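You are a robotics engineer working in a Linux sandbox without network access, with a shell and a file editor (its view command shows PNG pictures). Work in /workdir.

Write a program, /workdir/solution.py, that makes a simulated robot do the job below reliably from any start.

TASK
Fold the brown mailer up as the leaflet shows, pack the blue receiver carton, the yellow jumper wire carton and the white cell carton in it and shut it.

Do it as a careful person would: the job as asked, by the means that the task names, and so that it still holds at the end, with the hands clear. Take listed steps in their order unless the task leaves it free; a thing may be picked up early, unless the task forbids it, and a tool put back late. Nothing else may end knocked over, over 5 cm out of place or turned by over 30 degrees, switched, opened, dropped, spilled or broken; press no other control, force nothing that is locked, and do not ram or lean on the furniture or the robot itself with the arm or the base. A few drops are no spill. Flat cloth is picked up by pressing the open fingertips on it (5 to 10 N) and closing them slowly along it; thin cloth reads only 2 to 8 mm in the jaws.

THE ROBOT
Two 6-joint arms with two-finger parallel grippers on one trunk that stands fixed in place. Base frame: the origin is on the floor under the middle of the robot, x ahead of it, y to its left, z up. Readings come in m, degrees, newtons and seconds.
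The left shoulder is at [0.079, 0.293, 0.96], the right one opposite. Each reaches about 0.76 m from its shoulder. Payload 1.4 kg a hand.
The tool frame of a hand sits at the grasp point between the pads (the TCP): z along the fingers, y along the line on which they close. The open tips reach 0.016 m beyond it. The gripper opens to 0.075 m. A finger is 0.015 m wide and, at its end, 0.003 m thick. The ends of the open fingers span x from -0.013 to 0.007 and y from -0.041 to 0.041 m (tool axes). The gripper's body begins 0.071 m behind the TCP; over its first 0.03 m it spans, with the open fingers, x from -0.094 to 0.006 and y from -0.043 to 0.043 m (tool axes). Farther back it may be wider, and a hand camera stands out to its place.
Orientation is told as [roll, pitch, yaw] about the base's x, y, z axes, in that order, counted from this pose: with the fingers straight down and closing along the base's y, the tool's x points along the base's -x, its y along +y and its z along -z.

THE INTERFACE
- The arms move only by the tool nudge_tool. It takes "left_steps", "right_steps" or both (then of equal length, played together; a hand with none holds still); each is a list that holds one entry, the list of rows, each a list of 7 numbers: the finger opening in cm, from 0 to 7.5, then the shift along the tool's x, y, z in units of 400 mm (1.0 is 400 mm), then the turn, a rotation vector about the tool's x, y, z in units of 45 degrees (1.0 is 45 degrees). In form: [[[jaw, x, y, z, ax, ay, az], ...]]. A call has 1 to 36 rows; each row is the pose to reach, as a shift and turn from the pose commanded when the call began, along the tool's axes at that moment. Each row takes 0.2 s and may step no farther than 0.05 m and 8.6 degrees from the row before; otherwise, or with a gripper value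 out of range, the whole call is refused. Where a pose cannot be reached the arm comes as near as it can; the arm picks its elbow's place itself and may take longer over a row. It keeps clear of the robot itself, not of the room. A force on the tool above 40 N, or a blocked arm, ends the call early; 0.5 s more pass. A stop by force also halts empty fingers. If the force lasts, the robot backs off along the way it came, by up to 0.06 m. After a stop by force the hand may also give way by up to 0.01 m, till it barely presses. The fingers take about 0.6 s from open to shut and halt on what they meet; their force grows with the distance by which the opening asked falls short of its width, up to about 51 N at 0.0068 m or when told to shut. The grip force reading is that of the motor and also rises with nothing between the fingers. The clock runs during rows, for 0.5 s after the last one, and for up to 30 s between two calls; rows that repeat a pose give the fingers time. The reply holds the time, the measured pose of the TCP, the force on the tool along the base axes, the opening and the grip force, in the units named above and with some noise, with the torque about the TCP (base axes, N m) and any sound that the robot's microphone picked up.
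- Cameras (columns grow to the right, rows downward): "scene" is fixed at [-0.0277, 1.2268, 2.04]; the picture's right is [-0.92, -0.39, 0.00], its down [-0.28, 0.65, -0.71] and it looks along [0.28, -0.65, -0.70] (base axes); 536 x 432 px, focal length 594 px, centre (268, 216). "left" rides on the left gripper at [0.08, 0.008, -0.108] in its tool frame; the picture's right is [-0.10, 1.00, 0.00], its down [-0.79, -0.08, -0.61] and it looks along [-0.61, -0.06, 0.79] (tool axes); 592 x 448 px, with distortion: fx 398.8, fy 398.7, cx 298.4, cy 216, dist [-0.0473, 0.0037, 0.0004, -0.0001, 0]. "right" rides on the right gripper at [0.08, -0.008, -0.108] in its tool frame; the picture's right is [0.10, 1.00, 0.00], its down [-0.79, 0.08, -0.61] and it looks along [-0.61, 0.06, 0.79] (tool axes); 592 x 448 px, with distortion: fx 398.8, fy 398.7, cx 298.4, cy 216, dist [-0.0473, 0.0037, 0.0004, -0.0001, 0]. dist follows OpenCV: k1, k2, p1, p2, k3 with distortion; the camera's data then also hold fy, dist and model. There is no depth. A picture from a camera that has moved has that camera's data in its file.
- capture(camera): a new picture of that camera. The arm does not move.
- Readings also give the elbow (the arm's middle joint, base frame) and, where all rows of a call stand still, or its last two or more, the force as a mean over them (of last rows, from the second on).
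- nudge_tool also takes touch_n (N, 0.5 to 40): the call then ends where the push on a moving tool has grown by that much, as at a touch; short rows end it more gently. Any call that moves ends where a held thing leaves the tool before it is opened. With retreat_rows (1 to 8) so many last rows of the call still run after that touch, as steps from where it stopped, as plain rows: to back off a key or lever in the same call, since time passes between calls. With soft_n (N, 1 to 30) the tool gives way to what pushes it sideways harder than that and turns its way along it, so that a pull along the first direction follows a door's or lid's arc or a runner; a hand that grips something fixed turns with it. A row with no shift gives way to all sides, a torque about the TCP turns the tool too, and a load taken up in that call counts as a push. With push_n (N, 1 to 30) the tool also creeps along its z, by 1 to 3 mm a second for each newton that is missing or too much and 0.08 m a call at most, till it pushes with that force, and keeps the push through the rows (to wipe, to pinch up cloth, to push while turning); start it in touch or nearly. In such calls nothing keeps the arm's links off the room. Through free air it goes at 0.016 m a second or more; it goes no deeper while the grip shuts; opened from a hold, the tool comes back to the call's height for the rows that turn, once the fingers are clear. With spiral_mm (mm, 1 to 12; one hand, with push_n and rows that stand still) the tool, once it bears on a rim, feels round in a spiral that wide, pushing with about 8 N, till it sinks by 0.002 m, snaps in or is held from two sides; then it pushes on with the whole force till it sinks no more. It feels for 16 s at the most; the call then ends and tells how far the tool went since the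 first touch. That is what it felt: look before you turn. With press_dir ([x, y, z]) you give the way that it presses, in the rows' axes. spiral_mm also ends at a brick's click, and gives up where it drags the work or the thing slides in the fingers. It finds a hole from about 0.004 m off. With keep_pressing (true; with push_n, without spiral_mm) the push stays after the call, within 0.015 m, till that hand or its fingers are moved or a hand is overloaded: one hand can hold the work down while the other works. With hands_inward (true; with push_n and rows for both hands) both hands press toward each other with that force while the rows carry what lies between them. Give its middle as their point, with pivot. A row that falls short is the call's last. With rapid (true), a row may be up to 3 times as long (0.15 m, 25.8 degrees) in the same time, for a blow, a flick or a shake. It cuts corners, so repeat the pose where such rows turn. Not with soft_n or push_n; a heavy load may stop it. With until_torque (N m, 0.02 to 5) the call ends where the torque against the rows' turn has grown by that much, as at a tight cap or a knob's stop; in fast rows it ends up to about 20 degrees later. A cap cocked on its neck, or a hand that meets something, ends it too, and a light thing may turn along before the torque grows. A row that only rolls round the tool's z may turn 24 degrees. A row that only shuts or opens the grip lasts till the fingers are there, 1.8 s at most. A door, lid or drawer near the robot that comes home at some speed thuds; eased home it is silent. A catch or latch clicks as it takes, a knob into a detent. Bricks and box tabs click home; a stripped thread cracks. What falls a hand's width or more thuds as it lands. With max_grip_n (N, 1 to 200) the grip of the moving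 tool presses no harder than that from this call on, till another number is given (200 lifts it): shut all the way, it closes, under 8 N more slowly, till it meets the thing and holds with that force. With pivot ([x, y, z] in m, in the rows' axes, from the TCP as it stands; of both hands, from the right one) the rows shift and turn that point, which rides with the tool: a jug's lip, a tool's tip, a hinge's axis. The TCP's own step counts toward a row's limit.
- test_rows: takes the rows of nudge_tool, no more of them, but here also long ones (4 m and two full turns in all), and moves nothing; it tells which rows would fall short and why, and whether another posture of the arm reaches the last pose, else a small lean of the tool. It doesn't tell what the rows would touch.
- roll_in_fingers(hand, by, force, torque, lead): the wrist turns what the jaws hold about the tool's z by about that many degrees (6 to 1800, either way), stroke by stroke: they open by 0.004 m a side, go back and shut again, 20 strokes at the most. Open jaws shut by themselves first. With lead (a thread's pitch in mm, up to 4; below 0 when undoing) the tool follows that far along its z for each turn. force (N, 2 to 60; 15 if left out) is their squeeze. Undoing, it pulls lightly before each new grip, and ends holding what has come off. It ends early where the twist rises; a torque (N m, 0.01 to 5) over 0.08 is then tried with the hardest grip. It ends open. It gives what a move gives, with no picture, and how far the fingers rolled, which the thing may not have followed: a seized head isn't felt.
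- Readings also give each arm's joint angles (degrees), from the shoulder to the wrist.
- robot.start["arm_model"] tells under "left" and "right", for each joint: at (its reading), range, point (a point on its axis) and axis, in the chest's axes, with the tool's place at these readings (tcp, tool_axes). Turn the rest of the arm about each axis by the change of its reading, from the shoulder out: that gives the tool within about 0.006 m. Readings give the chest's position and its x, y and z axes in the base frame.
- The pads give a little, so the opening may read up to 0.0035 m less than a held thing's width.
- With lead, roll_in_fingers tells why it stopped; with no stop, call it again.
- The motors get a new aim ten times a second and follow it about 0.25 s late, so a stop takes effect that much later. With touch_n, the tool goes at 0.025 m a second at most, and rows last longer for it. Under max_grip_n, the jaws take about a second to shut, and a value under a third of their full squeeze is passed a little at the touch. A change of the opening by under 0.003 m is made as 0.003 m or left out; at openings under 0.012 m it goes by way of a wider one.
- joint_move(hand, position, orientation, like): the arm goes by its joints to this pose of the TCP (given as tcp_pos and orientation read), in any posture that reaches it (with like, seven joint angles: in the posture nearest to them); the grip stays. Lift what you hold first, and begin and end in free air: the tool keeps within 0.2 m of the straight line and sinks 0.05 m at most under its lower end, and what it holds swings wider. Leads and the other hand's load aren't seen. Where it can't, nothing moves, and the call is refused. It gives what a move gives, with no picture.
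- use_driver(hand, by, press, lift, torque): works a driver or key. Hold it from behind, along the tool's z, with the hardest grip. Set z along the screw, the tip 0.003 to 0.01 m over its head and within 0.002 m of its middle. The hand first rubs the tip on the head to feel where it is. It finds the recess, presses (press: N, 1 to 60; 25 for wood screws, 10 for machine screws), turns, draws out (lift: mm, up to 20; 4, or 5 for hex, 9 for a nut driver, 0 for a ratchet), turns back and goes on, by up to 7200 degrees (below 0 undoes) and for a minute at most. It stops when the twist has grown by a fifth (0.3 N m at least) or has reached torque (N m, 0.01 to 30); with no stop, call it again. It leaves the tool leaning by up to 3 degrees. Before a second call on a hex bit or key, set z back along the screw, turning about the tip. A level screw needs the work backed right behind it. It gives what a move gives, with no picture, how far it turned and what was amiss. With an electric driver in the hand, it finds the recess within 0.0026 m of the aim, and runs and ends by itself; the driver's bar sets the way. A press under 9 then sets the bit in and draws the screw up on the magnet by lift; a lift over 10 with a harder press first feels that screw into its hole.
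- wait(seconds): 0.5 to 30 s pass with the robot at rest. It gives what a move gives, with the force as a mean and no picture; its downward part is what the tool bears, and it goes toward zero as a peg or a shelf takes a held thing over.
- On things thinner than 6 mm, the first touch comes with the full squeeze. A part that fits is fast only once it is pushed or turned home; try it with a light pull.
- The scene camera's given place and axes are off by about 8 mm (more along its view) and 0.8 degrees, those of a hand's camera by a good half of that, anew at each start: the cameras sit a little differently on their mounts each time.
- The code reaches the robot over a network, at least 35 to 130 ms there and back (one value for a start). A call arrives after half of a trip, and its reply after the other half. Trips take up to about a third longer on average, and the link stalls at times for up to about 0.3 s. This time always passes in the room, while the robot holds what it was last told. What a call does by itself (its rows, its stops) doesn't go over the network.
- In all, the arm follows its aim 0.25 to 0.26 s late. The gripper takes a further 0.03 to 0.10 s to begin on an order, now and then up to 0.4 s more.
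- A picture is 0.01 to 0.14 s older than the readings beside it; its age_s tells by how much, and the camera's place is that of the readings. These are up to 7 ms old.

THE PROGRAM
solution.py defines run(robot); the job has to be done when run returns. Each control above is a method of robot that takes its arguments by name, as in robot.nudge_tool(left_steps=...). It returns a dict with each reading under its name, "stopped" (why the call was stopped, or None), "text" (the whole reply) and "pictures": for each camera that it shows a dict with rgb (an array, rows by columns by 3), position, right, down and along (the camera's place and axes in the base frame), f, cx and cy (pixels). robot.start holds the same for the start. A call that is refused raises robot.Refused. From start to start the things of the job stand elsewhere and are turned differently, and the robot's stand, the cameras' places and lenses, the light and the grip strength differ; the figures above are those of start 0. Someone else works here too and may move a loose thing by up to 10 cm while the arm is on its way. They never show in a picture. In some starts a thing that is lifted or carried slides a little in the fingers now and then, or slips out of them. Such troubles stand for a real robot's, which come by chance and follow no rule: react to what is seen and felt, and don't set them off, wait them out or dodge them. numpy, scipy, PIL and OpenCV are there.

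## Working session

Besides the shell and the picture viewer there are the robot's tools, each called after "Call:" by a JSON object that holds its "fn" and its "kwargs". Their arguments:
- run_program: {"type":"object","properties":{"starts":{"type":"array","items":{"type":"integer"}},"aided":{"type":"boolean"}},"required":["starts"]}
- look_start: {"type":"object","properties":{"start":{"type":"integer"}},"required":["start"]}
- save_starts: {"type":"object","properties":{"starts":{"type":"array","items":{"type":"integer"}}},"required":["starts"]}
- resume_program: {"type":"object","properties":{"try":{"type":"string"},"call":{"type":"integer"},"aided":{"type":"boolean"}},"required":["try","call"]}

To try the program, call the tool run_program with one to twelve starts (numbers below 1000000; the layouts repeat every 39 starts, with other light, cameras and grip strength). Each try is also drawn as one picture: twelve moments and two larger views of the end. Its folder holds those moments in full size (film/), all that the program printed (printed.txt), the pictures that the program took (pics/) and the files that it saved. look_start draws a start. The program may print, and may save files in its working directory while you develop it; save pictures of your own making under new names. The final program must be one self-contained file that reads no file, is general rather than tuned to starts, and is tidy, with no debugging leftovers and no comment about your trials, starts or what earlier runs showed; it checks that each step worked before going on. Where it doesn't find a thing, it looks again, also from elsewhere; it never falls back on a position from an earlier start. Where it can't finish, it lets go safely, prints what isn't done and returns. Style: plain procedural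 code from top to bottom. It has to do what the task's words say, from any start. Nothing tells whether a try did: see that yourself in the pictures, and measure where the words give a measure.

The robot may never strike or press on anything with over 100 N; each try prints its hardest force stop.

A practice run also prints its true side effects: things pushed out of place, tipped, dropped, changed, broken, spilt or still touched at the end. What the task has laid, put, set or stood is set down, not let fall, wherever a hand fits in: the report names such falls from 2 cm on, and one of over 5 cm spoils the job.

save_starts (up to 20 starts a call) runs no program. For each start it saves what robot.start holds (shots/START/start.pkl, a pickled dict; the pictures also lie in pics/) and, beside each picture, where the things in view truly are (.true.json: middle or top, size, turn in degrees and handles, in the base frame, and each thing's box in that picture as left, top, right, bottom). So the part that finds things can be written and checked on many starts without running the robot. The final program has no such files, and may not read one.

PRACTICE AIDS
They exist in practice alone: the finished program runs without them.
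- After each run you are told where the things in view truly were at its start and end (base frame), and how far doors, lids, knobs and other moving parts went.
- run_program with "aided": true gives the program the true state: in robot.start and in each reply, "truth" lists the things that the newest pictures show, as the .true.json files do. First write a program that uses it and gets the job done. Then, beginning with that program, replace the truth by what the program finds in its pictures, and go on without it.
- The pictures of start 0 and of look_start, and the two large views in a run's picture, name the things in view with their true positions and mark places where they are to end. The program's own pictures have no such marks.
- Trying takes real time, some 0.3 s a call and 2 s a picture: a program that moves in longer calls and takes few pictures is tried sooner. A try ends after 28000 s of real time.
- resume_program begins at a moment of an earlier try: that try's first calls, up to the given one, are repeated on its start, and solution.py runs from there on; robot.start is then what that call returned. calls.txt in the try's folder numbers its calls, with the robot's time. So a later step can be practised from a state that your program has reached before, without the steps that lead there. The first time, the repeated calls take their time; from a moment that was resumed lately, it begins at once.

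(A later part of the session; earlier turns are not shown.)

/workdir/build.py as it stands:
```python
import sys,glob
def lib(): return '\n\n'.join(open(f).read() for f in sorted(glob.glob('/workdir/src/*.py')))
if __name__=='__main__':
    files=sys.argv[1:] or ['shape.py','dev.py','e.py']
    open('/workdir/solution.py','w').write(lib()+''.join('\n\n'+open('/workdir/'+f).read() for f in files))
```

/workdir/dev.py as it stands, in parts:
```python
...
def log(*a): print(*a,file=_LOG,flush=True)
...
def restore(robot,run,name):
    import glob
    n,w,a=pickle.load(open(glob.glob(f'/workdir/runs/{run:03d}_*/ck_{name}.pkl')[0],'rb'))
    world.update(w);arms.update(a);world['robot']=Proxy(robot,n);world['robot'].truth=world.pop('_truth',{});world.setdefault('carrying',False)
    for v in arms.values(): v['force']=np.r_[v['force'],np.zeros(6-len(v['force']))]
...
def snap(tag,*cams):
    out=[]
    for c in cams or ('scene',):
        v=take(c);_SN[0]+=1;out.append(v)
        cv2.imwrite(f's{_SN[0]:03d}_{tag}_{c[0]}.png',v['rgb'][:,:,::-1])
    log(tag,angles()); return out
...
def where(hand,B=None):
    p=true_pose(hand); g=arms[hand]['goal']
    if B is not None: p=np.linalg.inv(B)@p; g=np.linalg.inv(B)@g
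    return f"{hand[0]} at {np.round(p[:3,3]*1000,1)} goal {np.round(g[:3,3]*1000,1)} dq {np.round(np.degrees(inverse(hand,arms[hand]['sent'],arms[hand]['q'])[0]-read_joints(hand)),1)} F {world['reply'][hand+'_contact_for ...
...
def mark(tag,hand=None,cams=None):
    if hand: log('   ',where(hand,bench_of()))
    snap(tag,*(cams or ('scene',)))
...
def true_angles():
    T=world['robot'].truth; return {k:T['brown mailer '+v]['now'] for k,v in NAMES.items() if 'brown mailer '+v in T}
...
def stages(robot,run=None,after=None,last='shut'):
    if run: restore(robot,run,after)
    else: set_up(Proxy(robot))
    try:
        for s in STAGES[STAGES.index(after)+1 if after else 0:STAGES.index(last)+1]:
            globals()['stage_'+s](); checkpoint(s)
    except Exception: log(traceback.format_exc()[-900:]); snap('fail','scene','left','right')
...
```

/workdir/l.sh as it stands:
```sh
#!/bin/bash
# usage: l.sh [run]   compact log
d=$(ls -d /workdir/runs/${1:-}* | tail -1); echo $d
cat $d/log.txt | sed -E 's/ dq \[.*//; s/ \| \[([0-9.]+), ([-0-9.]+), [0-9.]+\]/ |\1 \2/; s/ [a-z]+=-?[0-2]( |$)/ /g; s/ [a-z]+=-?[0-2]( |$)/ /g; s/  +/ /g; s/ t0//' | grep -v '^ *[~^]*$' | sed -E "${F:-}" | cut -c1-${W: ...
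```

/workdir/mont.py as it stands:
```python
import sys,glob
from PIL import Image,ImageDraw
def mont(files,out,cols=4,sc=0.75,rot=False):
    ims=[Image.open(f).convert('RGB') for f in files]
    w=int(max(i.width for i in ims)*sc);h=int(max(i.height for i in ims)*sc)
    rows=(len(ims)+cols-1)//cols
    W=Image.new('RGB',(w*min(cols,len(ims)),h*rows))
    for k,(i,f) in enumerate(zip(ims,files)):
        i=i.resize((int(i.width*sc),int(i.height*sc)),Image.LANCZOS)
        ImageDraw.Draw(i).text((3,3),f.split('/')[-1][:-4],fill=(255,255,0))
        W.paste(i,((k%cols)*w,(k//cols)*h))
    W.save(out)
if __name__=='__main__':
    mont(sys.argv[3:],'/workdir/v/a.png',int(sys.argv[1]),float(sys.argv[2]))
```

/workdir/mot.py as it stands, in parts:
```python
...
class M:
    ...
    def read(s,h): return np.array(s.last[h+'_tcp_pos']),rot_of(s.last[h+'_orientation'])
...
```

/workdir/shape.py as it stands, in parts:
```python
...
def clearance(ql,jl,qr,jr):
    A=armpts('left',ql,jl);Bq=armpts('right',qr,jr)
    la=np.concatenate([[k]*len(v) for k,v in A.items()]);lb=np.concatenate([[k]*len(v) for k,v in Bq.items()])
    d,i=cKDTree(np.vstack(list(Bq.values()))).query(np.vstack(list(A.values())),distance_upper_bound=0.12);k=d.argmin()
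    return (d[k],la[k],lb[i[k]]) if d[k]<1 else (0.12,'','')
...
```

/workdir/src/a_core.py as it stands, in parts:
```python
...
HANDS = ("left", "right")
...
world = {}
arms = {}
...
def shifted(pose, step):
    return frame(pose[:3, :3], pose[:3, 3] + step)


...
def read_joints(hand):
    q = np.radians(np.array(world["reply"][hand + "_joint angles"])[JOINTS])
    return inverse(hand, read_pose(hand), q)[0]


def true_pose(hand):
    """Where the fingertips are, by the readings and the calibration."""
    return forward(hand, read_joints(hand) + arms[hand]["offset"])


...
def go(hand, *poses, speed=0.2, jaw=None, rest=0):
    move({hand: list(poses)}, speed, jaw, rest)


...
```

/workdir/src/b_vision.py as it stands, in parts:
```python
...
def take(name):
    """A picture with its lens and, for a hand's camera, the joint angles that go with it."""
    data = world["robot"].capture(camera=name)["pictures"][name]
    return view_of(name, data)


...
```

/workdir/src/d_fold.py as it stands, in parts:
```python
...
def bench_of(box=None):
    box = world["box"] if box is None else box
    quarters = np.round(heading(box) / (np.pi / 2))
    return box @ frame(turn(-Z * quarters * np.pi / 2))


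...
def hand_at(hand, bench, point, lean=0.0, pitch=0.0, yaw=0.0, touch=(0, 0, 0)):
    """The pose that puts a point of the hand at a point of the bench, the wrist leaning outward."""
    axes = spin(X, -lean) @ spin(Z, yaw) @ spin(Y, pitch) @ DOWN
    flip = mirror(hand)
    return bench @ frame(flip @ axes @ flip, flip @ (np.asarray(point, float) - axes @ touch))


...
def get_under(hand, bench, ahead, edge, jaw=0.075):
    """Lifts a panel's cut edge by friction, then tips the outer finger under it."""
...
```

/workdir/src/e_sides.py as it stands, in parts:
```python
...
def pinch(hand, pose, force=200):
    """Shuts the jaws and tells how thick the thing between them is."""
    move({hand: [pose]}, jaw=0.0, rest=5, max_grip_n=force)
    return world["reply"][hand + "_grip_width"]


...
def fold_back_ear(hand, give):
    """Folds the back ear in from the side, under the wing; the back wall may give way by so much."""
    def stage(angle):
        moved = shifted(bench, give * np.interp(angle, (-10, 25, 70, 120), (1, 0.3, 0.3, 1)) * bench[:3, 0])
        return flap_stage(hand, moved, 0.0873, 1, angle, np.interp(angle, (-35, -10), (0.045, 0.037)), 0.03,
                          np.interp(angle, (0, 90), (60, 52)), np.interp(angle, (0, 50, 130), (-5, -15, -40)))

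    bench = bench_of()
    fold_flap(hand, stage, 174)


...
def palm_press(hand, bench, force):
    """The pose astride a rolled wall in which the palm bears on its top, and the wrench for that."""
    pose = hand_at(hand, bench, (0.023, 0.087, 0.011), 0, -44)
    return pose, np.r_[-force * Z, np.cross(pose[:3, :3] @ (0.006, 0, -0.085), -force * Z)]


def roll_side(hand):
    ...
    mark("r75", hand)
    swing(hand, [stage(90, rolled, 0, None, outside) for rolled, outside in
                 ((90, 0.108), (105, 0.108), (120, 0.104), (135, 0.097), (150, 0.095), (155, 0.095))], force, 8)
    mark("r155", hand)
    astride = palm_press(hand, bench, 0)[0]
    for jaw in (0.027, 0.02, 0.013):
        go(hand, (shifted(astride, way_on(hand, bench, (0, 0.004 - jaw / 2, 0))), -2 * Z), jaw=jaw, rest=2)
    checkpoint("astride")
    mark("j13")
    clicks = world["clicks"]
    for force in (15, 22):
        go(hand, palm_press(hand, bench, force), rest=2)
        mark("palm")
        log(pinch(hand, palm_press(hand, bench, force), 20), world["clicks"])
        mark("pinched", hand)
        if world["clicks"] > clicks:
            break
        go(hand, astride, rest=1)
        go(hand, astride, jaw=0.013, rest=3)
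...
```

```bash
cd /workdir && python3 - <<'E'
import re
p='src/e_sides.py'; s=open(p).read()
s=s.replace("""    mark("j13")
    clicks = world["clicks"]
""","""    mark("j13")
""").replace("""    bench = bench_of()
    get_under(hand, bench, 0, 0.2203, 0.04)""","""    bench, clicks = bench_of(), world["clicks"]
    get_under(hand, bench, 0, 0.2203, 0.04)""")
open(p,'w').write(s)
E
cat > e.py <<'E'
def run(robot): stages(robot,61,'round')
E
python3 build.py; N=60 ./l.sh 061
```

```text
/workdir/runs/061_start2
look l () |0.433 0.122 -3.0 moved [ 0. -0.] 0.0
 l at [ -2.2 -58.7 220.6] goal [ 0. -59.8 223. ]
raised bw=107 ld=10 tf=4 |0.433 0.122 -3.0
 l at [-1.7 18.3 30.6] goal [ 0. 11.7 28.5]
over bw=142 lbe=-13 rbe=-13 |0.433 0.122 -3.0
 l at [-1.7 18.3 30.6] goal [ 0. 11.7 28.5]
over bw=147 lbe=-28 rbe=-28 |0.433 0.121 -3.0
look l ('back',) bw=87 lbe=-13 rbe=-13 |0.433 0.121 -3.0 moved [ 1. -1.] 0.0
CK back 139
 l at [ -0. 170.6 158.2] goal [ -0. 170.9 157.6]
tipped bw=73 lbe=-11 rbe=-11 |0.433 0.127 -3.0 t20
 r at [ 31.2 -102.5 0.7] goal [ 30. -102. 5.]
held bw=72 fw=11 lbe=-11 rbe=-11 |0.434 0.124 -3.0
 r at [ 27.7 -22.5 28.3] goal [ 30. -15.3 33.5]
over bw=72 fw=136 lbe=-11 lfe=-3 rbe=-11 rfe=-3 |0.434 0.125 -2.0
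look r ('front', 'back') bw=72 fw=82 lbe=-11 rbe=-11 |0.434 0.125 -2.0 moved [0. 4.] 0.5
CK front 172
front 0.0024
CK round 186
look r ('back',) bw=74 fw=91 lbe=-11 |0.441 0.154 -91.0 moved [-6. 4.] 0.3
 r at [ 53.5 -55.6 27.6] goal [ 52.7 -51.4 30. ]
flap bw=64 fw=91 rbe=166 |0.441 0.154 -91.0
 r at [-31. -61.1 35.8] goal [-27.4 -60.5 36. ]
flap bw=65 fw=91 lbe=-11 rbe=101 rfe=147 |0.442 0.154 -91.0
look r ('back', 'back ear+', 'front ear+') bw=65 fw=91 lbe=-11 rbe=101 rfe=90 |0.442 0.155 -91.0 moved [-1. 1.] 0.5
CK ears+ 228
 r at [ 64.2 -73. 28.8] goal [ 61.5 -71.7 33.9]
upright bw=87 fw=91 lbe=-11 rbe=101 rfe=90 |0.443 0.157 -89.0
 r at [ 11.7 -203.2 113.4] goal [ 0. -206.2 104.6]
let bw=86 fw=90 lbe=-11 rbe=101 rfe=90 row=39 |0.444 0.157 -89.0
 r at [ 22.8 -73.4 77.6] goal [ 22.9 -75.6 78. ]
r75 bw=86 fw=90 rbe=101 rfe=90 riw=11 row=90 rwt=67 |0.444 0.157 -89.0
 r at [ 25.6 -73.2 19.4] goal [ 22.9 -77.6 19.4]
r155 bw=88 fw=91 rbe=91 rfe=90 riw=56 row=89 rwt=98 |0.444 0.157 -89.0
 ! 268 stopped in row 3 (right hand): the held thing left the tool; the commanded pose is now the measured one stopped in row 3 (right hand): the held thing left the tool
 ! 271 stopped in row 3 (right hand): the held thing left the tool; the commanded pose is now the measured one heard: click, click / stopped in row 3 (right hand): the he
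CK astride 273
j13 bw=88 fw=90 rbe=90 rfe=90 riw=98 row=90 rwt=81 |0.445 0.16 -88.0
palm bw=88 fw=90 rbe=90 rfe=90 riw=98 row=90 rwt=81 |0.445 0.16 -88.0
0.009 2
 r at [ 28. -82.3 13.9] goal [ 23. -87. 11.]
pinched bw=88 fw=90 rbe=90 rfe=90 riw=96 row=90 rwt=85 |0.446 0.159 -89.0
palm bw=88 fw=90 rbe=90 rfe=90 riw=90 row=90 rwt=89 |0.446 0.159 -89.0
0.0087 2
 r at [ 25.5 -83.1 10.6] goal [ 23. -87. 11.]
pinched bw=88 fw=90 rbe=90 rfe=90 riw=90 row=90 rwt=90 |0.446 0.159 -89.0
Traceback (most recent call last):
 File "solution.py", line 1681, in stages
 globals()['stage_'+s](); checkpoint(s)
 File "solution.py", line 1445, in stage_right
 fold_side("right")
 File "solution.py", line 1111, in fold_side
 roll_side(hand)
 File "solution.py", line 1059, in roll_side
 raise Unfinished("no click")
<run_path>.Unfinished: no click
fail bw=88 fw=90 lbe=-11 rbe=90 rfe=90 riw=89 row=90 rwt=90 |0.446 0.159 -89.0
```

Call:
{"fn": "resume_program", "kwargs": {"try": "061_start2", "call": 186, "aided": true}}

```text
start 2: the program ran to its end; ended at 643 s after 101 calls; force stops 0; side effects: spares box front is still touched; picture: runs/062_start2/film.png
truly, at the start (base frame, m): brown mailer middle [0.432, 0.118, 0.741], turned -93.0 degrees; blue receiver carton middle [0.301, -0.089, 0.748], turned 82.0 degrees; brown mailer inside top [0.436, 0.118, 0.743], turned -93.0 degrees; yellow jumper wire carton middle [0.376, -0.183, 0.748], turned 23.0 degrees; white cell carton middle [0.542, -0.108, 0.749], turned 130.0 degrees; brown mailer front wall middle [0.347, 0.122, 0.741], turned to 0.0 degrees (shut 90.0, open 0.0); brown mailer right inner wall middle [0.423, -0.073, 0.741], turned to 0.0 degrees (shut 90.0, open 0.0); brown mailer left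 front ear middle [0.354, 0.233, 0.741], turned to -0.0 degrees (shut 90.0, open 0.0); brown mailer right front ear middle [0.343, 0.011, 0.741], turned to -0.0 degrees (shut 90.0, open 0.0); brown mailer right wall top middle [0.424, -0.039, 0.741], turned to 0.0 degrees (shut 90.0, open 0.0); brown mailer left outer wall middle [0.438, 0.24, 0.741], turned to -0.0 degrees (shut 90.0, open 0.0); brown mailer right outer wall middle [0.426, -0.004, 0.741], turned to -0.0 degrees (shut 90.0, open 0.0); brown mailer left wall top middle [0.44, 0.275, 0.741], turned to 0.0 degrees (shut 90.0, open 0.0); brown mailer back wall middle [0.518, 0.114, 0.741], turned to -0.0 degrees (shut 90.0, open 0.0); brown mailer left inner wall middle [0.442, 0.309, 0.741], turned to 0.0 degrees (shut 90.0, open 0.0); brown mailer right back ear middle [0.511, 0.003, 0.741], turned to 0.0 degrees (shut 90.0, open 0.0)
truly, at the end (base frame, m): brown mailer middle [0.447, 0.16, 0.741], turned -89.0 degrees; blue receiver carton middle [0.31, -0.14, 0.748], turned 78.0 degrees; brown mailer inside top [0.451, 0.16, 0.743], turned -89.0 degrees; yellow jumper wire carton middle [0.376, -0.183, 0.748], turned 23.0 degrees; brown mailer right outer wall middle [0.448, 0.069, 0.773], turned to 89.9 degrees (shut 90.0, open 0.0); brown mailer right inner wall middle [0.448, 0.076, 0.776], turned to 109.2 degrees (shut 90.0, open 0.0); brown mailer right back ear middle [0.48, 0.072, 0.773], turned to 89.5 degrees (shut 90.0, open 0.0); brown mailer right wall top middle [0.448, 0.072, 0.806], turned to 69.5 degrees (shut 90.0, open 0.0); brown mailer right front ear middle [0.418, 0.071, 0.772], turned to 89.5 degrees (shut 90.0, open 0.0); brown mailer front wall middle [0.393, 0.159, 0.773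], turned to 90.3 degrees (shut 90.0, open 0.0); brown mailer left front ear middle [0.391, 0.27, 0.772], turned to -0.9 degrees (shut 90.0, open 0.0); brown mailer back wall middle [0.503, 0.16, 0.773], turned to 86.1 degrees (shut 90.0, open 0.0); brown mailer left outer wall middle [0.445, 0.282, 0.742], turned to 0.1 degrees (shut 90.0, open 0.0); brown mailer right lid wing middle [0.511, 0.058, 0.857], turned to -0.9 degrees (shut 90.0, open 0.0); brown mailer left wall top middle [0.444, 0.317, 0.742], turned to -0.1 degrees (shut 90.0, open 0.0); brown mailer left back ear middle [0.506, 0.271, 0.771], turned to -10.9 degrees (shut 90.0, open 0.0)
truly, parts that move: brown mailer front wall turns from 90 (shut) to 0 (open) degrees: 0 at the start, 0 to 138.4 on the way, 90.3 at the end; brown mailer right inner wall turns from 90 (shut) to 0 (open) degrees: 0 at the start, 0 to 109.9 on the way, 109.2 at the end; brown mailer left front ear turns from 90 (shut) to 0 (open) degrees: -0 at the start, -7.2 to 0.1 on the way, -0.9 at the end; brown mailer right front ear turns from 90 (shut) to 0 (open) degrees: -0 at the start, -7.2 to 151.2 on the way, 89.5 at the end; brown mailer right wall top turns from 90 (shut) to 0 (open) degrees: 0 at the start, -0.1 to 98.4 on the way, 69.5 at the end; brown mailer left outer wall turns from 90 (shut) to 0 (open) degrees: -0 at the start, -0 to 0.3 on the way, 0.1 at the end; brown mailer right outer wall turns from 90 (shut) to 0 (open) degrees: -0 at the start, -0 to 90.4 on the way, 89.9 at the end; brown mailer left wall top turns from 90 (shut) to 0 (open) degrees: 0 at the start, -0.1 to 0 on the way, -0.1 at the end
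```

```bash
cd /workdir && F='/^ [lr] at/d' ./l.sh
```

```text
/workdir/runs/062_start2
look r ('back',) bw=74 fw=91 lbe=-11 |0.441 0.154 -91.0 moved [-6. 4.] 0.3
flap bw=64 fw=91 rbe=166 |0.441 0.154 -91.0
flap bw=65 fw=91 lbe=-11 rbe=101 rfe=147 |0.442 0.154 -91.0
look r ('back', 'back ear+', 'front ear+') bw=65 fw=91 lbe=-11 rbe=101 rfe=90 |0.442 0.154 -91.0 moved [-0. 1.] 0.5
CK ears+ 228
upright bw=87 fw=91 lbe=-11 rbe=101 rfe=90 |0.443 0.156 -89.0
let bw=86 fw=90 lbe=-11 rbe=101 rfe=90 row=38 |0.444 0.157 -89.0
r75 bw=86 fw=90 rbe=101 rfe=90 riw=11 row=90 rwt=66 |0.444 0.157 -89.0
r155 bw=87 fw=90 rbe=92 rfe=90 riw=54 row=90 rwt=98 |0.444 0.157 -89.0
 ! 268 stopped in row 3 (right hand): the held thing left the tool; the commanded pose is now the measured one stopped in row 3 (right hand): the held thing left the tool
CK astride 271
j13 bw=86 fw=90 rbe=90 rfe=90 riw=108 row=90 rwt=69 |0.446 0.16 -88.0
palm bw=86 fw=90 rbe=90 rfe=90 riw=107 row=90 rwt=70 |0.446 0.16 -88.0
0.0099 0
pinched bw=86 fw=90 rbe=90 rfe=90 riw=110 row=90 rwt=69 |0.446 0.16 -89.0
palm bw=86 fw=90 rbe=90 rfe=90 riw=109 row=90 rwt=70 |0.446 0.16 -89.0
0.0099 0
pinched bw=86 fw=90 rbe=91 rfe=90 riw=110 row=90 rwt=69 |0.447 0.16 -89.0
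Traceback (most recent call last):
 File "solution.py", line 1680, in stages
 globals()['stage_'+s](); checkpoint(s)
 File "solution.py", line 1444, in stage_right
 fold_side("right")
 File "solution.py", line 1110, in fold_side
 roll_side(hand)
 File "solution.py", line 1058, in roll_side
 raise Unfinished("no click")
<run_path>.Unfinished: no click
fail bw=86 fw=90 lbe=-11 rbe=90 rfe=90 riw=109 row=90 rwt=70 |0.447 0.16 -89.0
```

```bash
cd /workdir && cat >> dev.py <<'E'
def fine(tag):
    take('scene'); a=true_angles(); log(tag,' '.join(f'{k}={v:.1f}' for k,v in a.items() if abs(v)>3 and k not in ('lid','tuck')),'w',[world['reply'][h+'_grip_width'] for h in HANDS],'clicks',world['clicks'])
E
cat > e.py <<'E'
def run(robot):
    restore(robot,62,'astride'); hand='right'; bench=bench_of(); astride=palm_press(hand,bench,0)[0]
    fine('start')
    go(hand, palm_press(hand, bench, 15), rest=2); fine('palm')
    L=arms['left']['goal']
    for f in (2,4,6):
        go('left',(L,-8*Z-f*bench[:3,0]),rest=3); fine('pull%d'%f)
    pinch(hand, palm_press(hand, bench, 15), 20); fine('pinch')
    go('left',(L,-8*Z),rest=3)
    pinch(hand, palm_press(hand, bench, 15), 200); fine('pinch hard')
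    snap('a','left','right','scene')
    go(hand, palm_press(hand, bench, 28), rest=2); fine('palm28')
E
python3 build.py; grep -n "j13\|palm\|pinched\|r155" runs/060*/log.txt runs/059*/log.txt runs/058*/log.txt | cut -c1-200
```

```text
runs/060_start2/log.txt:8:r155 bw=81 fw=91 lfe=-1 rbe=89 rfe=89 riw=80 rlwg=-1 row=89 rwt=75 | [0.448, 0.152, 0.741] -90.0 t0
runs/060_start2/log.txt:12:j13 bw=82 fw=91 lfe=-1 rbe=90 rfe=90 riw=109 rlwg=-1 row=90 rwt=67 | [0.448, 0.154, 0.741] -90.0 t0
runs/060_start2/log.txt:15:palm bw=82 fw=91 lfe=-1 rbe=90 rfe=90 riw=107 rlwg=-1 row=90 rwt=70 | [0.448, 0.154, 0.742] -89.0 t0
runs/060_start2/log.txt:19:pinched bw=82 fw=91 lfe=-1 rbe=90 rfe=90 riw=110 rlwg=-1 row=90 rwt=70 | [0.448, 0.154, 0.741] -89.0 t0
runs/060_start2/log.txt:24:palm bw=82 fw=91 lbe=-1 lfe=-1 rbe=90 rfe=90 riw=107 rlwg=-1 row=90 rwt=70 | [0.448, 0.154, 0.742] -90.0 t0
runs/060_start2/log.txt:28:pinched bw=82 fw=91 lbe=-1 lfe=-1 rbe=90 rfe=90 riw=110 rlwg=-1 row=90 rwt=70 | [0.449, 0.154, 0.741] -90.0 t0
runs/060_start2/log.txt:33:palm bw=82 fw=91 lbe=-1 lfe=-1 rbe=90 rfe=90 riw=106 rlwg=-1 row=90 rwt=70 | [0.449, 0.154, 0.742] -90.0 t0
runs/060_start2/log.txt:37:pinched bw=82 fw=91 lbe=-1 lfe=-1 rbe=90 rfe=90 riw=110 rlwg=-1 row=90 rwt=70 | [0.449, 0.154, 0.741] -90.0 t0
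runs/059_start2/log.txt:15:r155 bw=81 fw=91 lfe=-1 rbe=90 rfe=89 riw=80 rlwg=-1 row=89 rwt=74 | [0.448, 0.152, 0.741] -90.0 t0
runs/059_start2/log.txt:19:pinched bw=82 fw=91 lfe=-1 rbe=90 rfe=90 riw=111 rlwg=-1 row=90 rwt=69 | [0.449, 0.154, 0.742] -89.0 t0
runs/059_start2/log.txt:22:pinched bw=82 fw=91 lfe=-1 rbe=90 rfe=90 riw=112 rlwg=-1 row=90 rwt=68 | [0.449, 0.154, 0.742] -90.0 t1
runs/058_start2/log.txt:19:r155 bw=79 fw=91 lfe=-1 rbe=90 rfe=90 riw=90 rlwg=1 row=89 rwt=64 | [0.448, 0.151, 0.741] -90.0 t0
```

Call:
{"fn": "resume_program", "kwargs": {"try": "062_start2", "call": 271, "aided": true}}

```text
start 2: the program crashed; ended at 642 s after 19 calls; force stops 0; side effects: spares box front is still touched; spares box right side is still touched; spares box right inner is still touched; spares box right roll is still touched; picture: runs/063_start2/film.png
truly, at the start (base frame, m): brown mailer middle [0.432, 0.118, 0.741], turned -93.0 degrees; blue receiver carton middle [0.301, -0.089, 0.748], turned 82.0 degrees; brown mailer inside top [0.436, 0.118, 0.743], turned -93.0 degrees; yellow jumper wire carton middle [0.376, -0.183, 0.748], turned 23.0 degrees; white cell carton middle [0.542, -0.108, 0.749], turned 130.0 degrees; brown mailer front wall middle [0.347, 0.122, 0.741], turned to 0.0 degrees (shut 90.0, open 0.0); brown mailer right inner wall middle [0.423, -0.073, 0.741], turned to 0.0 degrees (shut 90.0, open 0.0); brown mailer left front ear middle [0.354, 0.233, 0.741], turned to -0.0 degrees (shut 90.0, open 0.0); brown mailer right front ear middle [0.343, 0.011, 0.741], turned to -0.0 degrees (shut 90.0, open 0.0); brown mailer right wall top middle [0.424, -0.039, 0.741], turned to 0.0 degrees (shut 90.0,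 open 0.0); brown mailer left outer wall middle [0.438, 0.24, 0.741], turned to -0.0 degrees (shut 90.0, open 0.0); brown mailer right outer wall middle [0.426, -0.004, 0.741], turned to -0.0 degrees (shut 90.0, open 0.0); brown mailer left wall top middle [0.44, 0.275, 0.741], turned to 0.0 degrees (shut 90.0, open 0.0); brown mailer back wall middle [0.518, 0.114, 0.741], turned to -0.0 degrees (shut 90.0, open 0.0); brown mailer left inner wall middle [0.442, 0.309, 0.741], turned to 0.0 degrees (shut 90.0, open 0.0); brown mailer right back ear middle [0.511, 0.003, 0.741], turned to 0.0 degrees (shut 90.0, open 0.0)
truly, at the end (base frame, m): brown mailer middle [0.447, 0.159, 0.742], turned -89.0 degrees; blue receiver carton middle [0.31, -0.14, 0.748], turned 78.0 degrees; brown mailer inside top [0.451, 0.159, 0.743], turned -89.0 degrees; yellow jumper wire carton middle [0.376, -0.183, 0.748], turned 23.0 degrees; brown mailer right outer wall middle [0.448, 0.068, 0.773], turned to 89.9 degrees (shut 90.0, open 0.0); brown mailer right inner wall middle [0.448, 0.075, 0.776], turned to 108.3 degrees (shut 90.0, open 0.0); brown mailer right back ear middle [0.48, 0.072, 0.773], turned to 89.5 degrees (shut 90.0, open 0.0); brown mailer right wall top middle [0.448, 0.072, 0.806], turned to 71.9 degrees (shut 90.0, open 0.0); brown mailer right front ear middle [0.418, 0.071, 0.772], turned to 89.5 degrees (shut 90.0, open 0.0); brown mailer front wall middle [0.393, 0.158, 0.773], turned to 89.6 degrees (shut 90.0, open 0.0); brown mailer left front ear middle [0.391, 0.27, 0.772], turned to -0.9 degrees (shut 90.0, open 0.0); brown mailer back wall middle [0.503, 0.16, 0.773], turned to 86.2 degrees (shut 90.0, open 0.0); brown mailer left outer wall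 middle [0.445, 0.282, 0.742], turned to -0.0 degrees (shut 90.0, open 0.0); brown mailer right lid wing middle [0.51, 0.057, 0.857], turned to -0.9 degrees (shut 90.0, open 0.0); brown mailer left wall top middle [0.444, 0.317, 0.742], turned to -0.1 degrees (shut 90.0, open 0.0); brown mailer left back ear middle [0.506, 0.271, 0.772], turned to -10.8 degrees (shut 90.0, open 0.0)
truly, parts that move: brown mailer front wall turns from 90 (shut) to 0 (open) degrees: 0 at the start, 0 to 90.7 on the way, 89.6 at the end; brown mailer right inner wall turns from 90 (shut) to 0 (open) degrees: 0 at the start, 0 to 109.6 on the way, 108.3 at the end; brown mailer left front ear turns from 90 (shut) to 0 (open) degrees: -0 at the start, -1.1 to -0 on the way, -0.9 at the end; brown mailer right front ear turns from 90 (shut) to 0 (open) degrees: -0 at the start, -1.1 to 151.2 on the way, 89.5 at the end; brown mailer right wall top turns from 90 (shut) to 0 (open) degrees: 0 at the start, -0.1 to 98.4 on the way, 71.9 at the end; brown mailer left outer wall turns from 90 (shut) to 0 (open) degrees: -0 at the start, -0 to 0.1 on the way, -0 at the end; brown mailer right outer wall turns from 90 (shut) to 0 (open) degrees: -0 at the start, -0 to 90.4 on the way, 89.9 at the end; brown mailer left wall top turns from 90 (shut) to 0 (open) degrees: 0 at the start, -0.1 to 0 on the way, -0.1 at the end
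Traceback (most recent call last):
  File "solution.py", line 1707, in run
    go(hand, palm_press(hand, bench, 28), rest=2); fine('palm28')
    ~~^^^^^^^^^^^^^^^^^^^^^^^^^^^^^^^^^^^^^^^^^^^
  File "solution.py", line 284, in go
    move({hand: list(poses)}, speed, jaw, rest)
    ~~~~^^^^^^^^^^^^^^^^^^^^^^^^^^^^^^^^^^^^^^^
  File "solution.py", line 1628, in move
    _move(paths,speed,jaw,rest,**o)
    ~~~~~^^^^^^^^^^^^^^^^^^^^^^^^^^
  File "solution.py", line 280, in move
    send({hand: rows + rows[-1:] * (count - len(rows)) for hand, rows in aims.items()}, **options)
    ~~~~^^^^^^^^^^^^^^^^^^^^^^^^^^^^^^^^^^^^^^^^^^^^^^^^^^^^^^^^^^^^^^^^^^^^^^^^^^^^^^^^^^^^^^^^^^
  File "solution.py", line 204, in send
    raise Hindered(trouble)
<run_path>.Hindered: stopped in row 7 (right hand): the arm was blocked; the commanded pose is now the measured one
```

```bash
cd /workdir && W=250 ./l.sh; python3 mont.py 3 1 $(ls -d runs/* | tail -1)/s*_a_*.png
```

```text
/workdir/runs/063_start2
start front=90.3 back=86.2 front ear+=90.2 back ear+=90.5 outer+=90.1 top+=69.2 inner+=108.4 back ear-=-10.8 w [0.0024, 0.0114] clicks 0
palm front=90.4 back=86.2 front ear+=89.5 back ear+=89.5 outer+=89.7 top+=70.3 inner+=107.4 back ear-=-10.8 w [0.0024, 0.0141] clicks 0
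pull2 front=90.3 back=86.2 front ear+=89.5 back ear+=89.5 outer+=89.7 top+=70.3 inner+=107.3 back ear-=-10.8 w [0.0024, 0.0141] clicks 0
pull4 front=90.2 back=86.2 front ear+=89.5 back ear+=89.5 outer+=89.7 top+=70.3 inner+=107.2 back ear-=-10.8 w [0.0024, 0.0141] clicks 0
pull6 front=90.1 back=86.2 front ear+=89.5 back ear+=89.5 outer+=89.7 top+=70.3 inner+=107.1 back ear-=-10.8 w [0.0024, 0.0141] clicks 0
pinch front=90.0 back=86.2 front ear+=90.0 back ear+=90.0 outer+=90.3 top+=68.9 inner+=109.5 back ear-=-10.8 w [0.0024, 0.0102] clicks 0
pinch hard front=89.4 back=86.2 front ear+=89.5 back ear+=89.5 outer+=89.9 top+=71.8 inner+=108.4 back ear-=-10.8 w [0.0024, 0.0084] clicks 0
a bw=86 fw=89 lbe=-11 rbe=90 rfe=90 riw=108 row=90 rwt=72 |0.447 0.159 -89.0
 ! 289 stopped in row 7 (right hand): the arm was blocked; the commanded pose is now the measured one stops so far: 1 / stopped in row 7 (right hand): the arm was blocked; the commanded pose is now the measured one
 ! 290 stops so far: 1
    send({hand: rows + rows[-1:] * (count - len(rows)) for hand, rows in aims.items()}, **options)
    ~~~~^^^^^^^^^^^^^^^^^^^^^^^^^^^^^^^^^^^^^^^^^^^^^^^^^^^^^^^^^^^^^^^^^^^^^^^^^^^^^^^^^^^^^^^^^^
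  File "solution.py", line 204, in send
    raise Hindered(trouble)
<run_path>.Hindered: stopped in row 7 (right hand): the arm was blocked; the commanded pose is now the measured one
```

View /workdir/v/a.png

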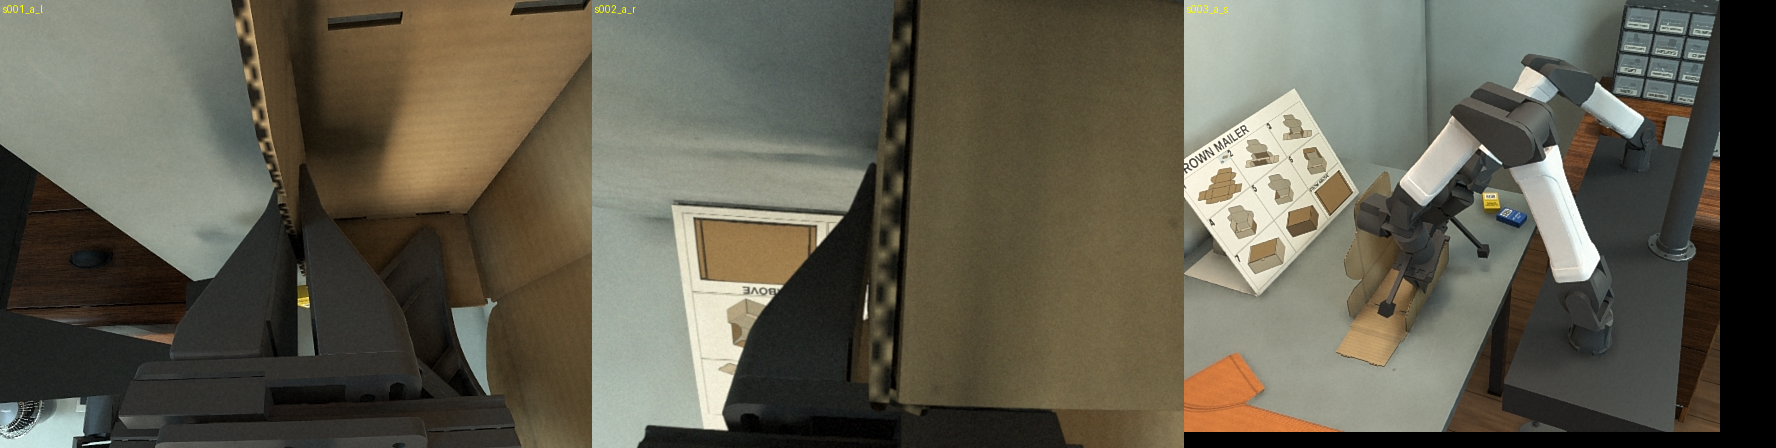

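```bash
cd /workdir && grep -n CK runs/060*/log.txt runs/059*/log.txt runs/058*/log.txt
cat > e.py <<'E'
def run(robot):
    restore(robot,62,'astride'); hand='right'; bench=bench_of()
    def P(lean,force,twist=0):
        pose = hand_at(hand, bench, (0.023, 0.087, 0.011), lean, -44)
        return pose, np.r_[-force * Z, np.cross(pose[:3, :3] @ (0.006, 0, -0.085), -force * Z)]
    fine('start')
    pinch(hand,P(0,2),10); fine('pinch0'); log(where(hand,bench))
    for lean in (-2,-4,-6):
        go(hand,P(lean,2),rest=2); fine('lean%d'%lean); log(where(hand,bench))
    for f in (8,14,20):
        go(hand,P(-6,f),rest=2); fine('palm%d'%f)
    go(hand,P(0,20),rest=2); fine('lean0')
E
python3 build.py
```

```text
runs/060_start2/log.txt:10:CK astride 263
runs/059_start2/log.txt:7:CK ears+ 220
runs/059_start2/log.txt:24:CK right 275
runs/058_start2/log.txt:2:CK round 178
runs/058_start2/log.txt:11:CK ears+ 225
```

Call:
{"fn": "resume_program", "kwargs": {"try": "062_start2", "call": 271, "aided": true}}

```text
start 2: the program crashed; ended at 633 s after 11 calls; force stops 0; side effects: spares box front is still touched; spares box right side is still touched; spares box right inner is still touched; picture: runs/064_start2/film.png
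truly, at the start (base frame, m): brown mailer middle [0.432, 0.118, 0.741], turned -93.0 degrees; blue receiver carton middle [0.301, -0.089, 0.748], turned 82.0 degrees; brown mailer inside top [0.436, 0.118, 0.743], turned -93.0 degrees; yellow jumper wire carton middle [0.376, -0.183, 0.748], turned 23.0 degrees; white cell carton middle [0.542, -0.108, 0.749], turned 130.0 degrees; brown mailer front wall middle [0.347, 0.122, 0.741], turned to 0.0 degrees (shut 90.0, open 0.0); brown mailer right inner wall middle [0.423, -0.073, 0.741], turned to 0.0 degrees (shut 90.0, open 0.0); brown mailer left front ear middle [0.354, 0.233, 0.741], turned to -0.0 degrees (shut 90.0, open 0.0); brown mailer right front ear middle [0.343, 0.011, 0.741], turned to -0.0 degrees (shut 90.0, open 0.0); brown mailer right wall top middle [0.424, -0.039, 0.741], turned to 0.0 degrees (shut 90.0, open 0.0); brown mailer left outer wall middle [0.438, 0.24, 0.741], turned to -0.0 degrees (shut 90.0, open 0.0); brown mailer right outer wall middle [0.426, -0.004, 0.741], turned to -0.0 degrees (shut 90.0, open 0.0); brown mailer left wall top middle [0.44, 0.275, 0.741], turned to 0.0 degrees (shut 90.0, open 0.0); brown mailer back wall middle [0.518, 0.114, 0.741], turned to -0.0 degrees (shut 90.0, open 0.0); brown mailer left inner wall middle [0.442, 0.309, 0.741], turned to 0.0 degrees (shut 90.0, open 0.0); brown mailer right back ear middle [0.511, 0.003, 0.741], turned to 0.0 degrees (shut 90.0, open 0.0)
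truly, at the end (base frame, m): brown mailer middle [0.446, 0.16, 0.742], turned -89.0 degrees; blue receiver carton middle [0.31, -0.14, 0.748], turned 78.0 degrees; brown mailer inside top [0.45, 0.16, 0.743], turned -89.0 degrees; yellow jumper wire carton middle [0.376, -0.183, 0.748], turned 23.0 degrees; brown mailer right outer wall middle [0.448, 0.069, 0.773], turned to 90.4 degrees (shut 90.0, open 0.0); brown mailer right inner wall middle [0.447, 0.075, 0.775], turned to 105.9 degrees (shut 90.0, open 0.0); brown mailer right back ear middle [0.48, 0.073, 0.773], turned to 90.0 degrees (shut 90.0, open 0.0); brown mailer right wall top middle [0.448, 0.073, 0.806], turned to 74.3 degrees (shut 90.0, open 0.0); brown mailer right front ear middle [0.418, 0.072, 0.771], turned to 90.0 degrees (shut 90.0, open 0.0); brown mailer front wall middle [0.392, 0.159, 0.773], turned to 90.5 degrees (shut 90.0, open 0.0); brown mailer left front ear middle [0.39, 0.27, 0.772], turned to -0.9 degrees (shut 90.0, open 0.0); brown mailer back wall middle [0.502, 0.161, 0.773], turned to 86.2 degrees (shut 90.0, open 0.0); brown mailer left outer wall middle [0.444, 0.282, 0.742], turned to 0.1 degrees (shut 90.0, open 0.0); brown mailer right lid wing middle [0.51, 0.058, 0.857], turned to -0.9 degrees (shut 90.0, open 0.0); brown mailer left wall top middle [0.443, 0.317, 0.742], turned to -0.1 degrees (shut 90.0, open 0.0); brown mailer left back ear middle [0.504, 0.271, 0.771], turned to -10.9 degrees (shut 90.0, open 0.0)
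truly, parts that move: brown mailer front wall turns from 90 (shut) to 0 (open) degrees: 0 at the start, 0 to 90.8 on the way, 90.5 at the end; brown mailer right inner wall turns from 90 (shut) to 0 (open) degrees: 0 at the start, 0 to 110.1 on the way, 105.9 at the end; brown mailer left front ear turns from 90 (shut) to 0 (open) degrees: -0 at the start, -0.9 to -0 on the way, -0.9 at the end; brown mailer right front ear turns from 90 (shut) to 0 (open) degrees: -0 at the start, -0 to 90.2 on the way, 90 at the end; brown mailer right wall top turns from 90 (shut) to 0 (open) degrees: 0 at the start, 0 to 74.3 on the way, 74.3 at the end; brown mailer left outer wall turns from 90 (shut) to 0 (open) degrees: -0 at the start, -0 to 0.1 on the way, 0.1 at the end; brown mailer right outer wall turns from 90 (shut) to 0 (open) degrees: -0 at the start, -0 to 90.4 on the way, 90.4 at the end; brown mailer left wall top turns from 90 (shut) to 0 (open) degrees: 0 at the start, -0.1 to 0 on the way, -0.1 at the end
Traceback (most recent call last):
  File "solution.py", line 1706, in run
    go(hand,P(-6,f),rest=2); fine('palm%d'%f)
    ~~^^^^^^^^^^^^^^^^^^^^^
  File "solution.py", line 284, in go
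    move({hand: list(poses)}, speed, jaw, rest)
    ~~~~^^^^^^^^^^^^^^^^^^^^^^^^^^^^^^^^^^^^^^^
  File "solution.py", line 1628, in move
    _move(paths,speed,jaw,rest,**o)
    ~~~~~^^^^^^^^^^^^^^^^^^^^^^^^^^
  File "solution.py", line 280, in move
    send({hand: rows + rows[-1:] * (count - len(rows)) for hand, rows in aims.items()}, **options)
    ~~~~^^^^^^^^^^^^^^^^^^^^^^^^^^^^^^^^^^^^^^^^^^^^^^^^^^^^^^^^^^^^^^^^^^^^^^^^^^^^^^^^^^^^^^^^^^
  File "solution.py", line 204, in send
    raise Hindered(trouble)
<run_path>.Hindered: a pose was out of reach
```

```bash
cd /workdir && W=250 ./l.sh
```

```text
/workdir/runs/064_start2
start front=90.3 back=86.2 front ear+=90.2 back ear+=90.5 outer+=90.1 top+=69.2 inner+=108.4 back ear-=-10.8 w [0.0024, 0.0114] clicks 0
pinch0 front=90.4 back=86.2 front ear+=89.5 back ear+=89.5 outer+=90.0 top+=70.0 inner+=110.1 back ear-=-10.8 w [0.0024, 0.009] clicks 0
r at [ 31.1 -81. 18.9] goal [ 23. -87. 11.]
lean-2 front=90.8 back=86.2 front ear+=89.6 back ear+=89.6 outer+=90.0 top+=71.1 inner+=109.0 back ear-=-10.8 w [0.0024, 0.009] clicks 0
r at [ 27.5 -81.3 17.4] goal [ 23. -87. 11.]
lean-4 front=90.6 back=86.2 front ear+=89.9 back ear+=89.9 outer+=90.4 top+=72.7 inner+=107.4 back ear-=-10.9 w [0.0024, 0.0087] clicks 0
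r at [ 27.5 -81.3 16.8] goal [ 23. -87. 11.]
lean-6 front=90.5 back=86.2 front ear+=90.0 back ear+=90.0 outer+=90.4 top+=74.0 inner+=106.2 back ear-=-10.9 w [0.0024, 0.0096] clicks 0
r at [ 28.5 -80.9 17. ] goal [ 23. -87. 11.]
 ! 281 right hand out of reach, approached as far as the arm can: row 1 (row 1: the arm would meet the other arm; short by 0.01 m and 1.0 degrees)
    send({hand: rows + rows[-1:] * (count - len(rows)) for hand, rows in aims.items()}, **options)
    ~~~~^^^^^^^^^^^^^^^^^^^^^^^^^^^^^^^^^^^^^^^^^^^^^^^^^^^^^^^^^^^^^^^^^^^^^^^^^^^^^^^^^^^^^^^^^^
  File "solution.py", line 204, in send
    raise Hindered(trouble)
<run_path>.Hindered: a pose was out of reach
```

```bash
cd /workdir && cat > e.py <<'E'
RUN=62
def run(robot):
    restore(robot,RUN,'astride'); hand='right'; bench=bench_of()
    def P(lean,force,twist=0):
        pose = hand_at(hand, bench, (0.023, 0.087, 0.011), lean, -44)
        return pose, np.r_[-force * Z, np.cross(pose[:3, :3] @ (0.006, 0, -0.085), -force * Z)]
    fine('start')
    pinch(hand,P(0,2),10); fine('pinch0'); log(where(hand,bench))
    bench=shifted(bench,bench[:3,1]*((true_pose(hand)-P(0,0)[0])[:3,3]@bench[:3,1]))
    for f in (2,6,10,14,20):
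        go(hand,P(0,f),rest=2); fine('palm%d'%f); log(where(hand,bench))
        log(clearance(read_joints('left')+arms['left']['offset'],arms['left']['jaw'],read_joints('right')+arms['right']['offset'],arms['right']['jaw']))
    pinch(hand,P(0,20),25); fine('pinch25')
E
python3 build.py
```

```text
(no output)
```

Call:
{"fn": "resume_program", "kwargs": {"try": "062_start2", "call": 271, "aided": true}}

```text
start 2: the program crashed; ended at 631 s after 9 calls; force stops 0; side effects: spares box front is still touched; spares box right side is still touched; spares box right inner is still touched; spares box right roll is still touched; picture: runs/065_start2/film.png
truly, at the start (base frame, m): brown mailer middle [0.432, 0.118, 0.741], turned -93.0 degrees; blue receiver carton middle [0.301, -0.089, 0.748], turned 82.0 degrees; brown mailer inside top [0.436, 0.118, 0.743], turned -93.0 degrees; yellow jumper wire carton middle [0.376, -0.183, 0.748], turned 23.0 degrees; white cell carton middle [0.542, -0.108, 0.749], turned 130.0 degrees; brown mailer front wall middle [0.347, 0.122, 0.741], turned to 0.0 degrees (shut 90.0, open 0.0); brown mailer right inner wall middle [0.423, -0.073, 0.741], turned to 0.0 degrees (shut 90.0, open 0.0); brown mailer left front ear middle [0.354, 0.233, 0.741], turned to -0.0 degrees (shut 90.0, open 0.0); brown mailer right front ear middle [0.343, 0.011, 0.741], turned to -0.0 degrees (shut 90.0, open 0.0); brown mailer right wall top middle [0.424, -0.039, 0.741], turned to 0.0 degrees (shut 90.0, open 0.0); brown mailer left outer wall middle [0.438, 0.24, 0.741], turned to -0.0 degrees (shut 90.0, open 0.0); brown mailer right outer wall middle [0.426, -0.004, 0.741], turned to -0.0 degrees (shut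 90.0, open 0.0); brown mailer left wall top middle [0.44, 0.275, 0.741], turned to 0.0 degrees (shut 90.0, open 0.0); brown mailer back wall middle [0.518, 0.114, 0.741], turned to -0.0 degrees (shut 90.0, open 0.0); brown mailer left inner wall middle [0.442, 0.309, 0.741], turned to 0.0 degrees (shut 90.0, open 0.0); brown mailer right back ear middle [0.511, 0.003, 0.741], turned to 0.0 degrees (shut 90.0, open 0.0)
truly, at the end (base frame, m): brown mailer middle [0.446, 0.159, 0.742], turned -89.0 degrees; blue receiver carton middle [0.31, -0.14, 0.748], turned 78.0 degrees; brown mailer inside top [0.45, 0.159, 0.743], turned -89.0 degrees; yellow jumper wire carton middle [0.376, -0.183, 0.748], turned 23.0 degrees; brown mailer right outer wall middle [0.447, 0.068, 0.773], turned to 90.0 degrees (shut 90.0, open 0.0); brown mailer right inner wall middle [0.447, 0.075, 0.776], turned to 108.3 degrees (shut 90.0, open 0.0); brown mailer right back ear middle [0.48, 0.072, 0.773], turned to 89.5 degrees (shut 90.0, open 0.0); brown mailer right wall top middle [0.447, 0.072, 0.806], turned to 71.9 degrees (shut 90.0, open 0.0); brown mailer right front ear middle [0.417, 0.071, 0.772], turned to 89.5 degrees (shut 90.0, open 0.0); brown mailer front wall middle [0.392, 0.158, 0.773], turned to 90.2 degrees (shut 90.0, open 0.0); brown mailer left front ear middle [0.391, 0.27, 0.772], turned to -0.9 degrees (shut 90.0, open 0.0); brown mailer back wall middle [0.502, 0.16, 0.773], turned to 86.2 degrees (shut 90.0, open 0.0); brown mailer left outer wall middle [0.445, 0.282, 0.742], turned to 0.1 degrees (shut 90.0, open 0.0); brown mailer right lid wing middle [0.51, 0.057, 0.857], turned to -0.9 degrees (shut 90.0, open 0.0); brown mailer left wall top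 middle [0.445, 0.316, 0.742], turned to -0.1 degrees (shut 90.0, open 0.0); brown mailer left back ear middle [0.506, 0.271, 0.771], turned to -10.9 degrees (shut 90.0, open 0.0)
truly, parts that move: brown mailer front wall turns from 90 (shut) to 0 (open) degrees: 0 at the start, 0 to 90.4 on the way, 90.2 at the end; brown mailer right inner wall turns from 90 (shut) to 0 (open) degrees: 0 at the start, 0 to 110.4 on the way, 108.3 at the end; brown mailer left front ear turns from 90 (shut) to 0 (open) degrees: -0 at the start, -0.9 to -0 on the way, -0.9 at the end; brown mailer right front ear turns from 90 (shut) to 0 (open) degrees: -0 at the start, -0 to 90.2 on the way, 89.5 at the end; brown mailer right wall top turns from 90 (shut) to 0 (open) degrees: 0 at the start, 0 to 71.9 on the way, 71.9 at the end; brown mailer left outer wall turns from 90 (shut) to 0 (open) degrees: -0 at the start, -0 to 0.1 on the way, 0.1 at the end; brown mailer right outer wall turns from 90 (shut) to 0 (open) degrees: -0 at the start, -0 to 90.1 on the way, 90 at the end; brown mailer left wall top turns from 90 (shut) to 0 (open) degrees: 0 at the start, -0.1 to 0 on the way, -0.1 at the end
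Traceback (most recent call last):
  File "solution.py", line 1706, in run
    go(hand,P(0,f),rest=2); fine('palm%d'%f); log(where(hand,bench))
    ~~^^^^^^^^^^^^^^^^^^^^
  File "solution.py", line 284, in go
    move({hand: list(poses)}, speed, jaw, rest)
    ~~~~^^^^^^^^^^^^^^^^^^^^^^^^^^^^^^^^^^^^^^^
  File "solution.py", line 1628, in move
    _move(paths,speed,jaw,rest,**o)
    ~~~~~^^^^^^^^^^^^^^^^^^^^^^^^^^
  File "solution.py", line 280, in move
    send({hand: rows + rows[-1:] * (count - len(rows)) for hand, rows in aims.items()}, **options)
    ~~~~^^^^^^^^^^^^^^^^^^^^^^^^^^^^^^^^^^^^^^^^^^^^^^^^^^^^^^^^^^^^^^^^^^^^^^^^^^^^^^^^^^^^^^^^^^
  File "solution.py", line 204, in send
    raise Hindered(trouble)
<run_path>.Hindered: a pose was out of reach
```

```bash
cd /workdir && W=250 ./l.sh; sed -i 's/RUN=62/RUN=60/' e.py; python3 build.py
```

```text
/workdir/runs/065_start2
start front=90.3 back=86.2 front ear+=90.2 back ear+=90.5 outer+=90.1 top+=69.2 inner+=108.4 back ear-=-10.8 w [0.0024, 0.0114] clicks 0
pinch0 front=90.4 back=86.2 front ear+=89.5 back ear+=89.5 outer+=90.0 top+=69.7 inner+=110.4 back ear-=-10.8 w [0.0024, 0.009] clicks 0
r at [ 30.9 -80.5 18.9] goal [ 23. -87. 11.]
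palm2 front=90.4 back=86.2 front ear+=89.5 back ear+=89.5 outer+=90.0 top+=70.1 inner+=109.9 back ear-=-10.8 w [0.0024, 0.009] clicks 0
r at [ 28.1 -87.1 17.4] goal [ 23. -87. 11.]
(np.float64(0.03152853820445442), np.str_('body'), np.str_('m5'))
palm6 front=90.3 back=86.2 front ear+=89.6 back ear+=89.6 outer+=90.1 top+=70.8 inner+=109.3 back ear-=-10.8 w [0.0024, 0.009] clicks 0
r at [ 27.8 -87.4 16.1] goal [ 23. -87. 11.]
(np.float64(0.029679284221264618), np.str_('body'), np.str_('m5'))
 ! 279 right hand out of reach, approached as far as the arm can: row 2 (row 2: the arm would meet the other arm; short by 0.014 m and 2.0 degrees)
    send({hand: rows + rows[-1:] * (count - len(rows)) for hand, rows in aims.items()}, **options)
    ~~~~^^^^^^^^^^^^^^^^^^^^^^^^^^^^^^^^^^^^^^^^^^^^^^^^^^^^^^^^^^^^^^^^^^^^^^^^^^^^^^^^^^^^^^^^^^
  File "solution.py", line 204, in send
    raise Hindered(trouble)
<run_path>.Hindered: a pose was out of reach
```

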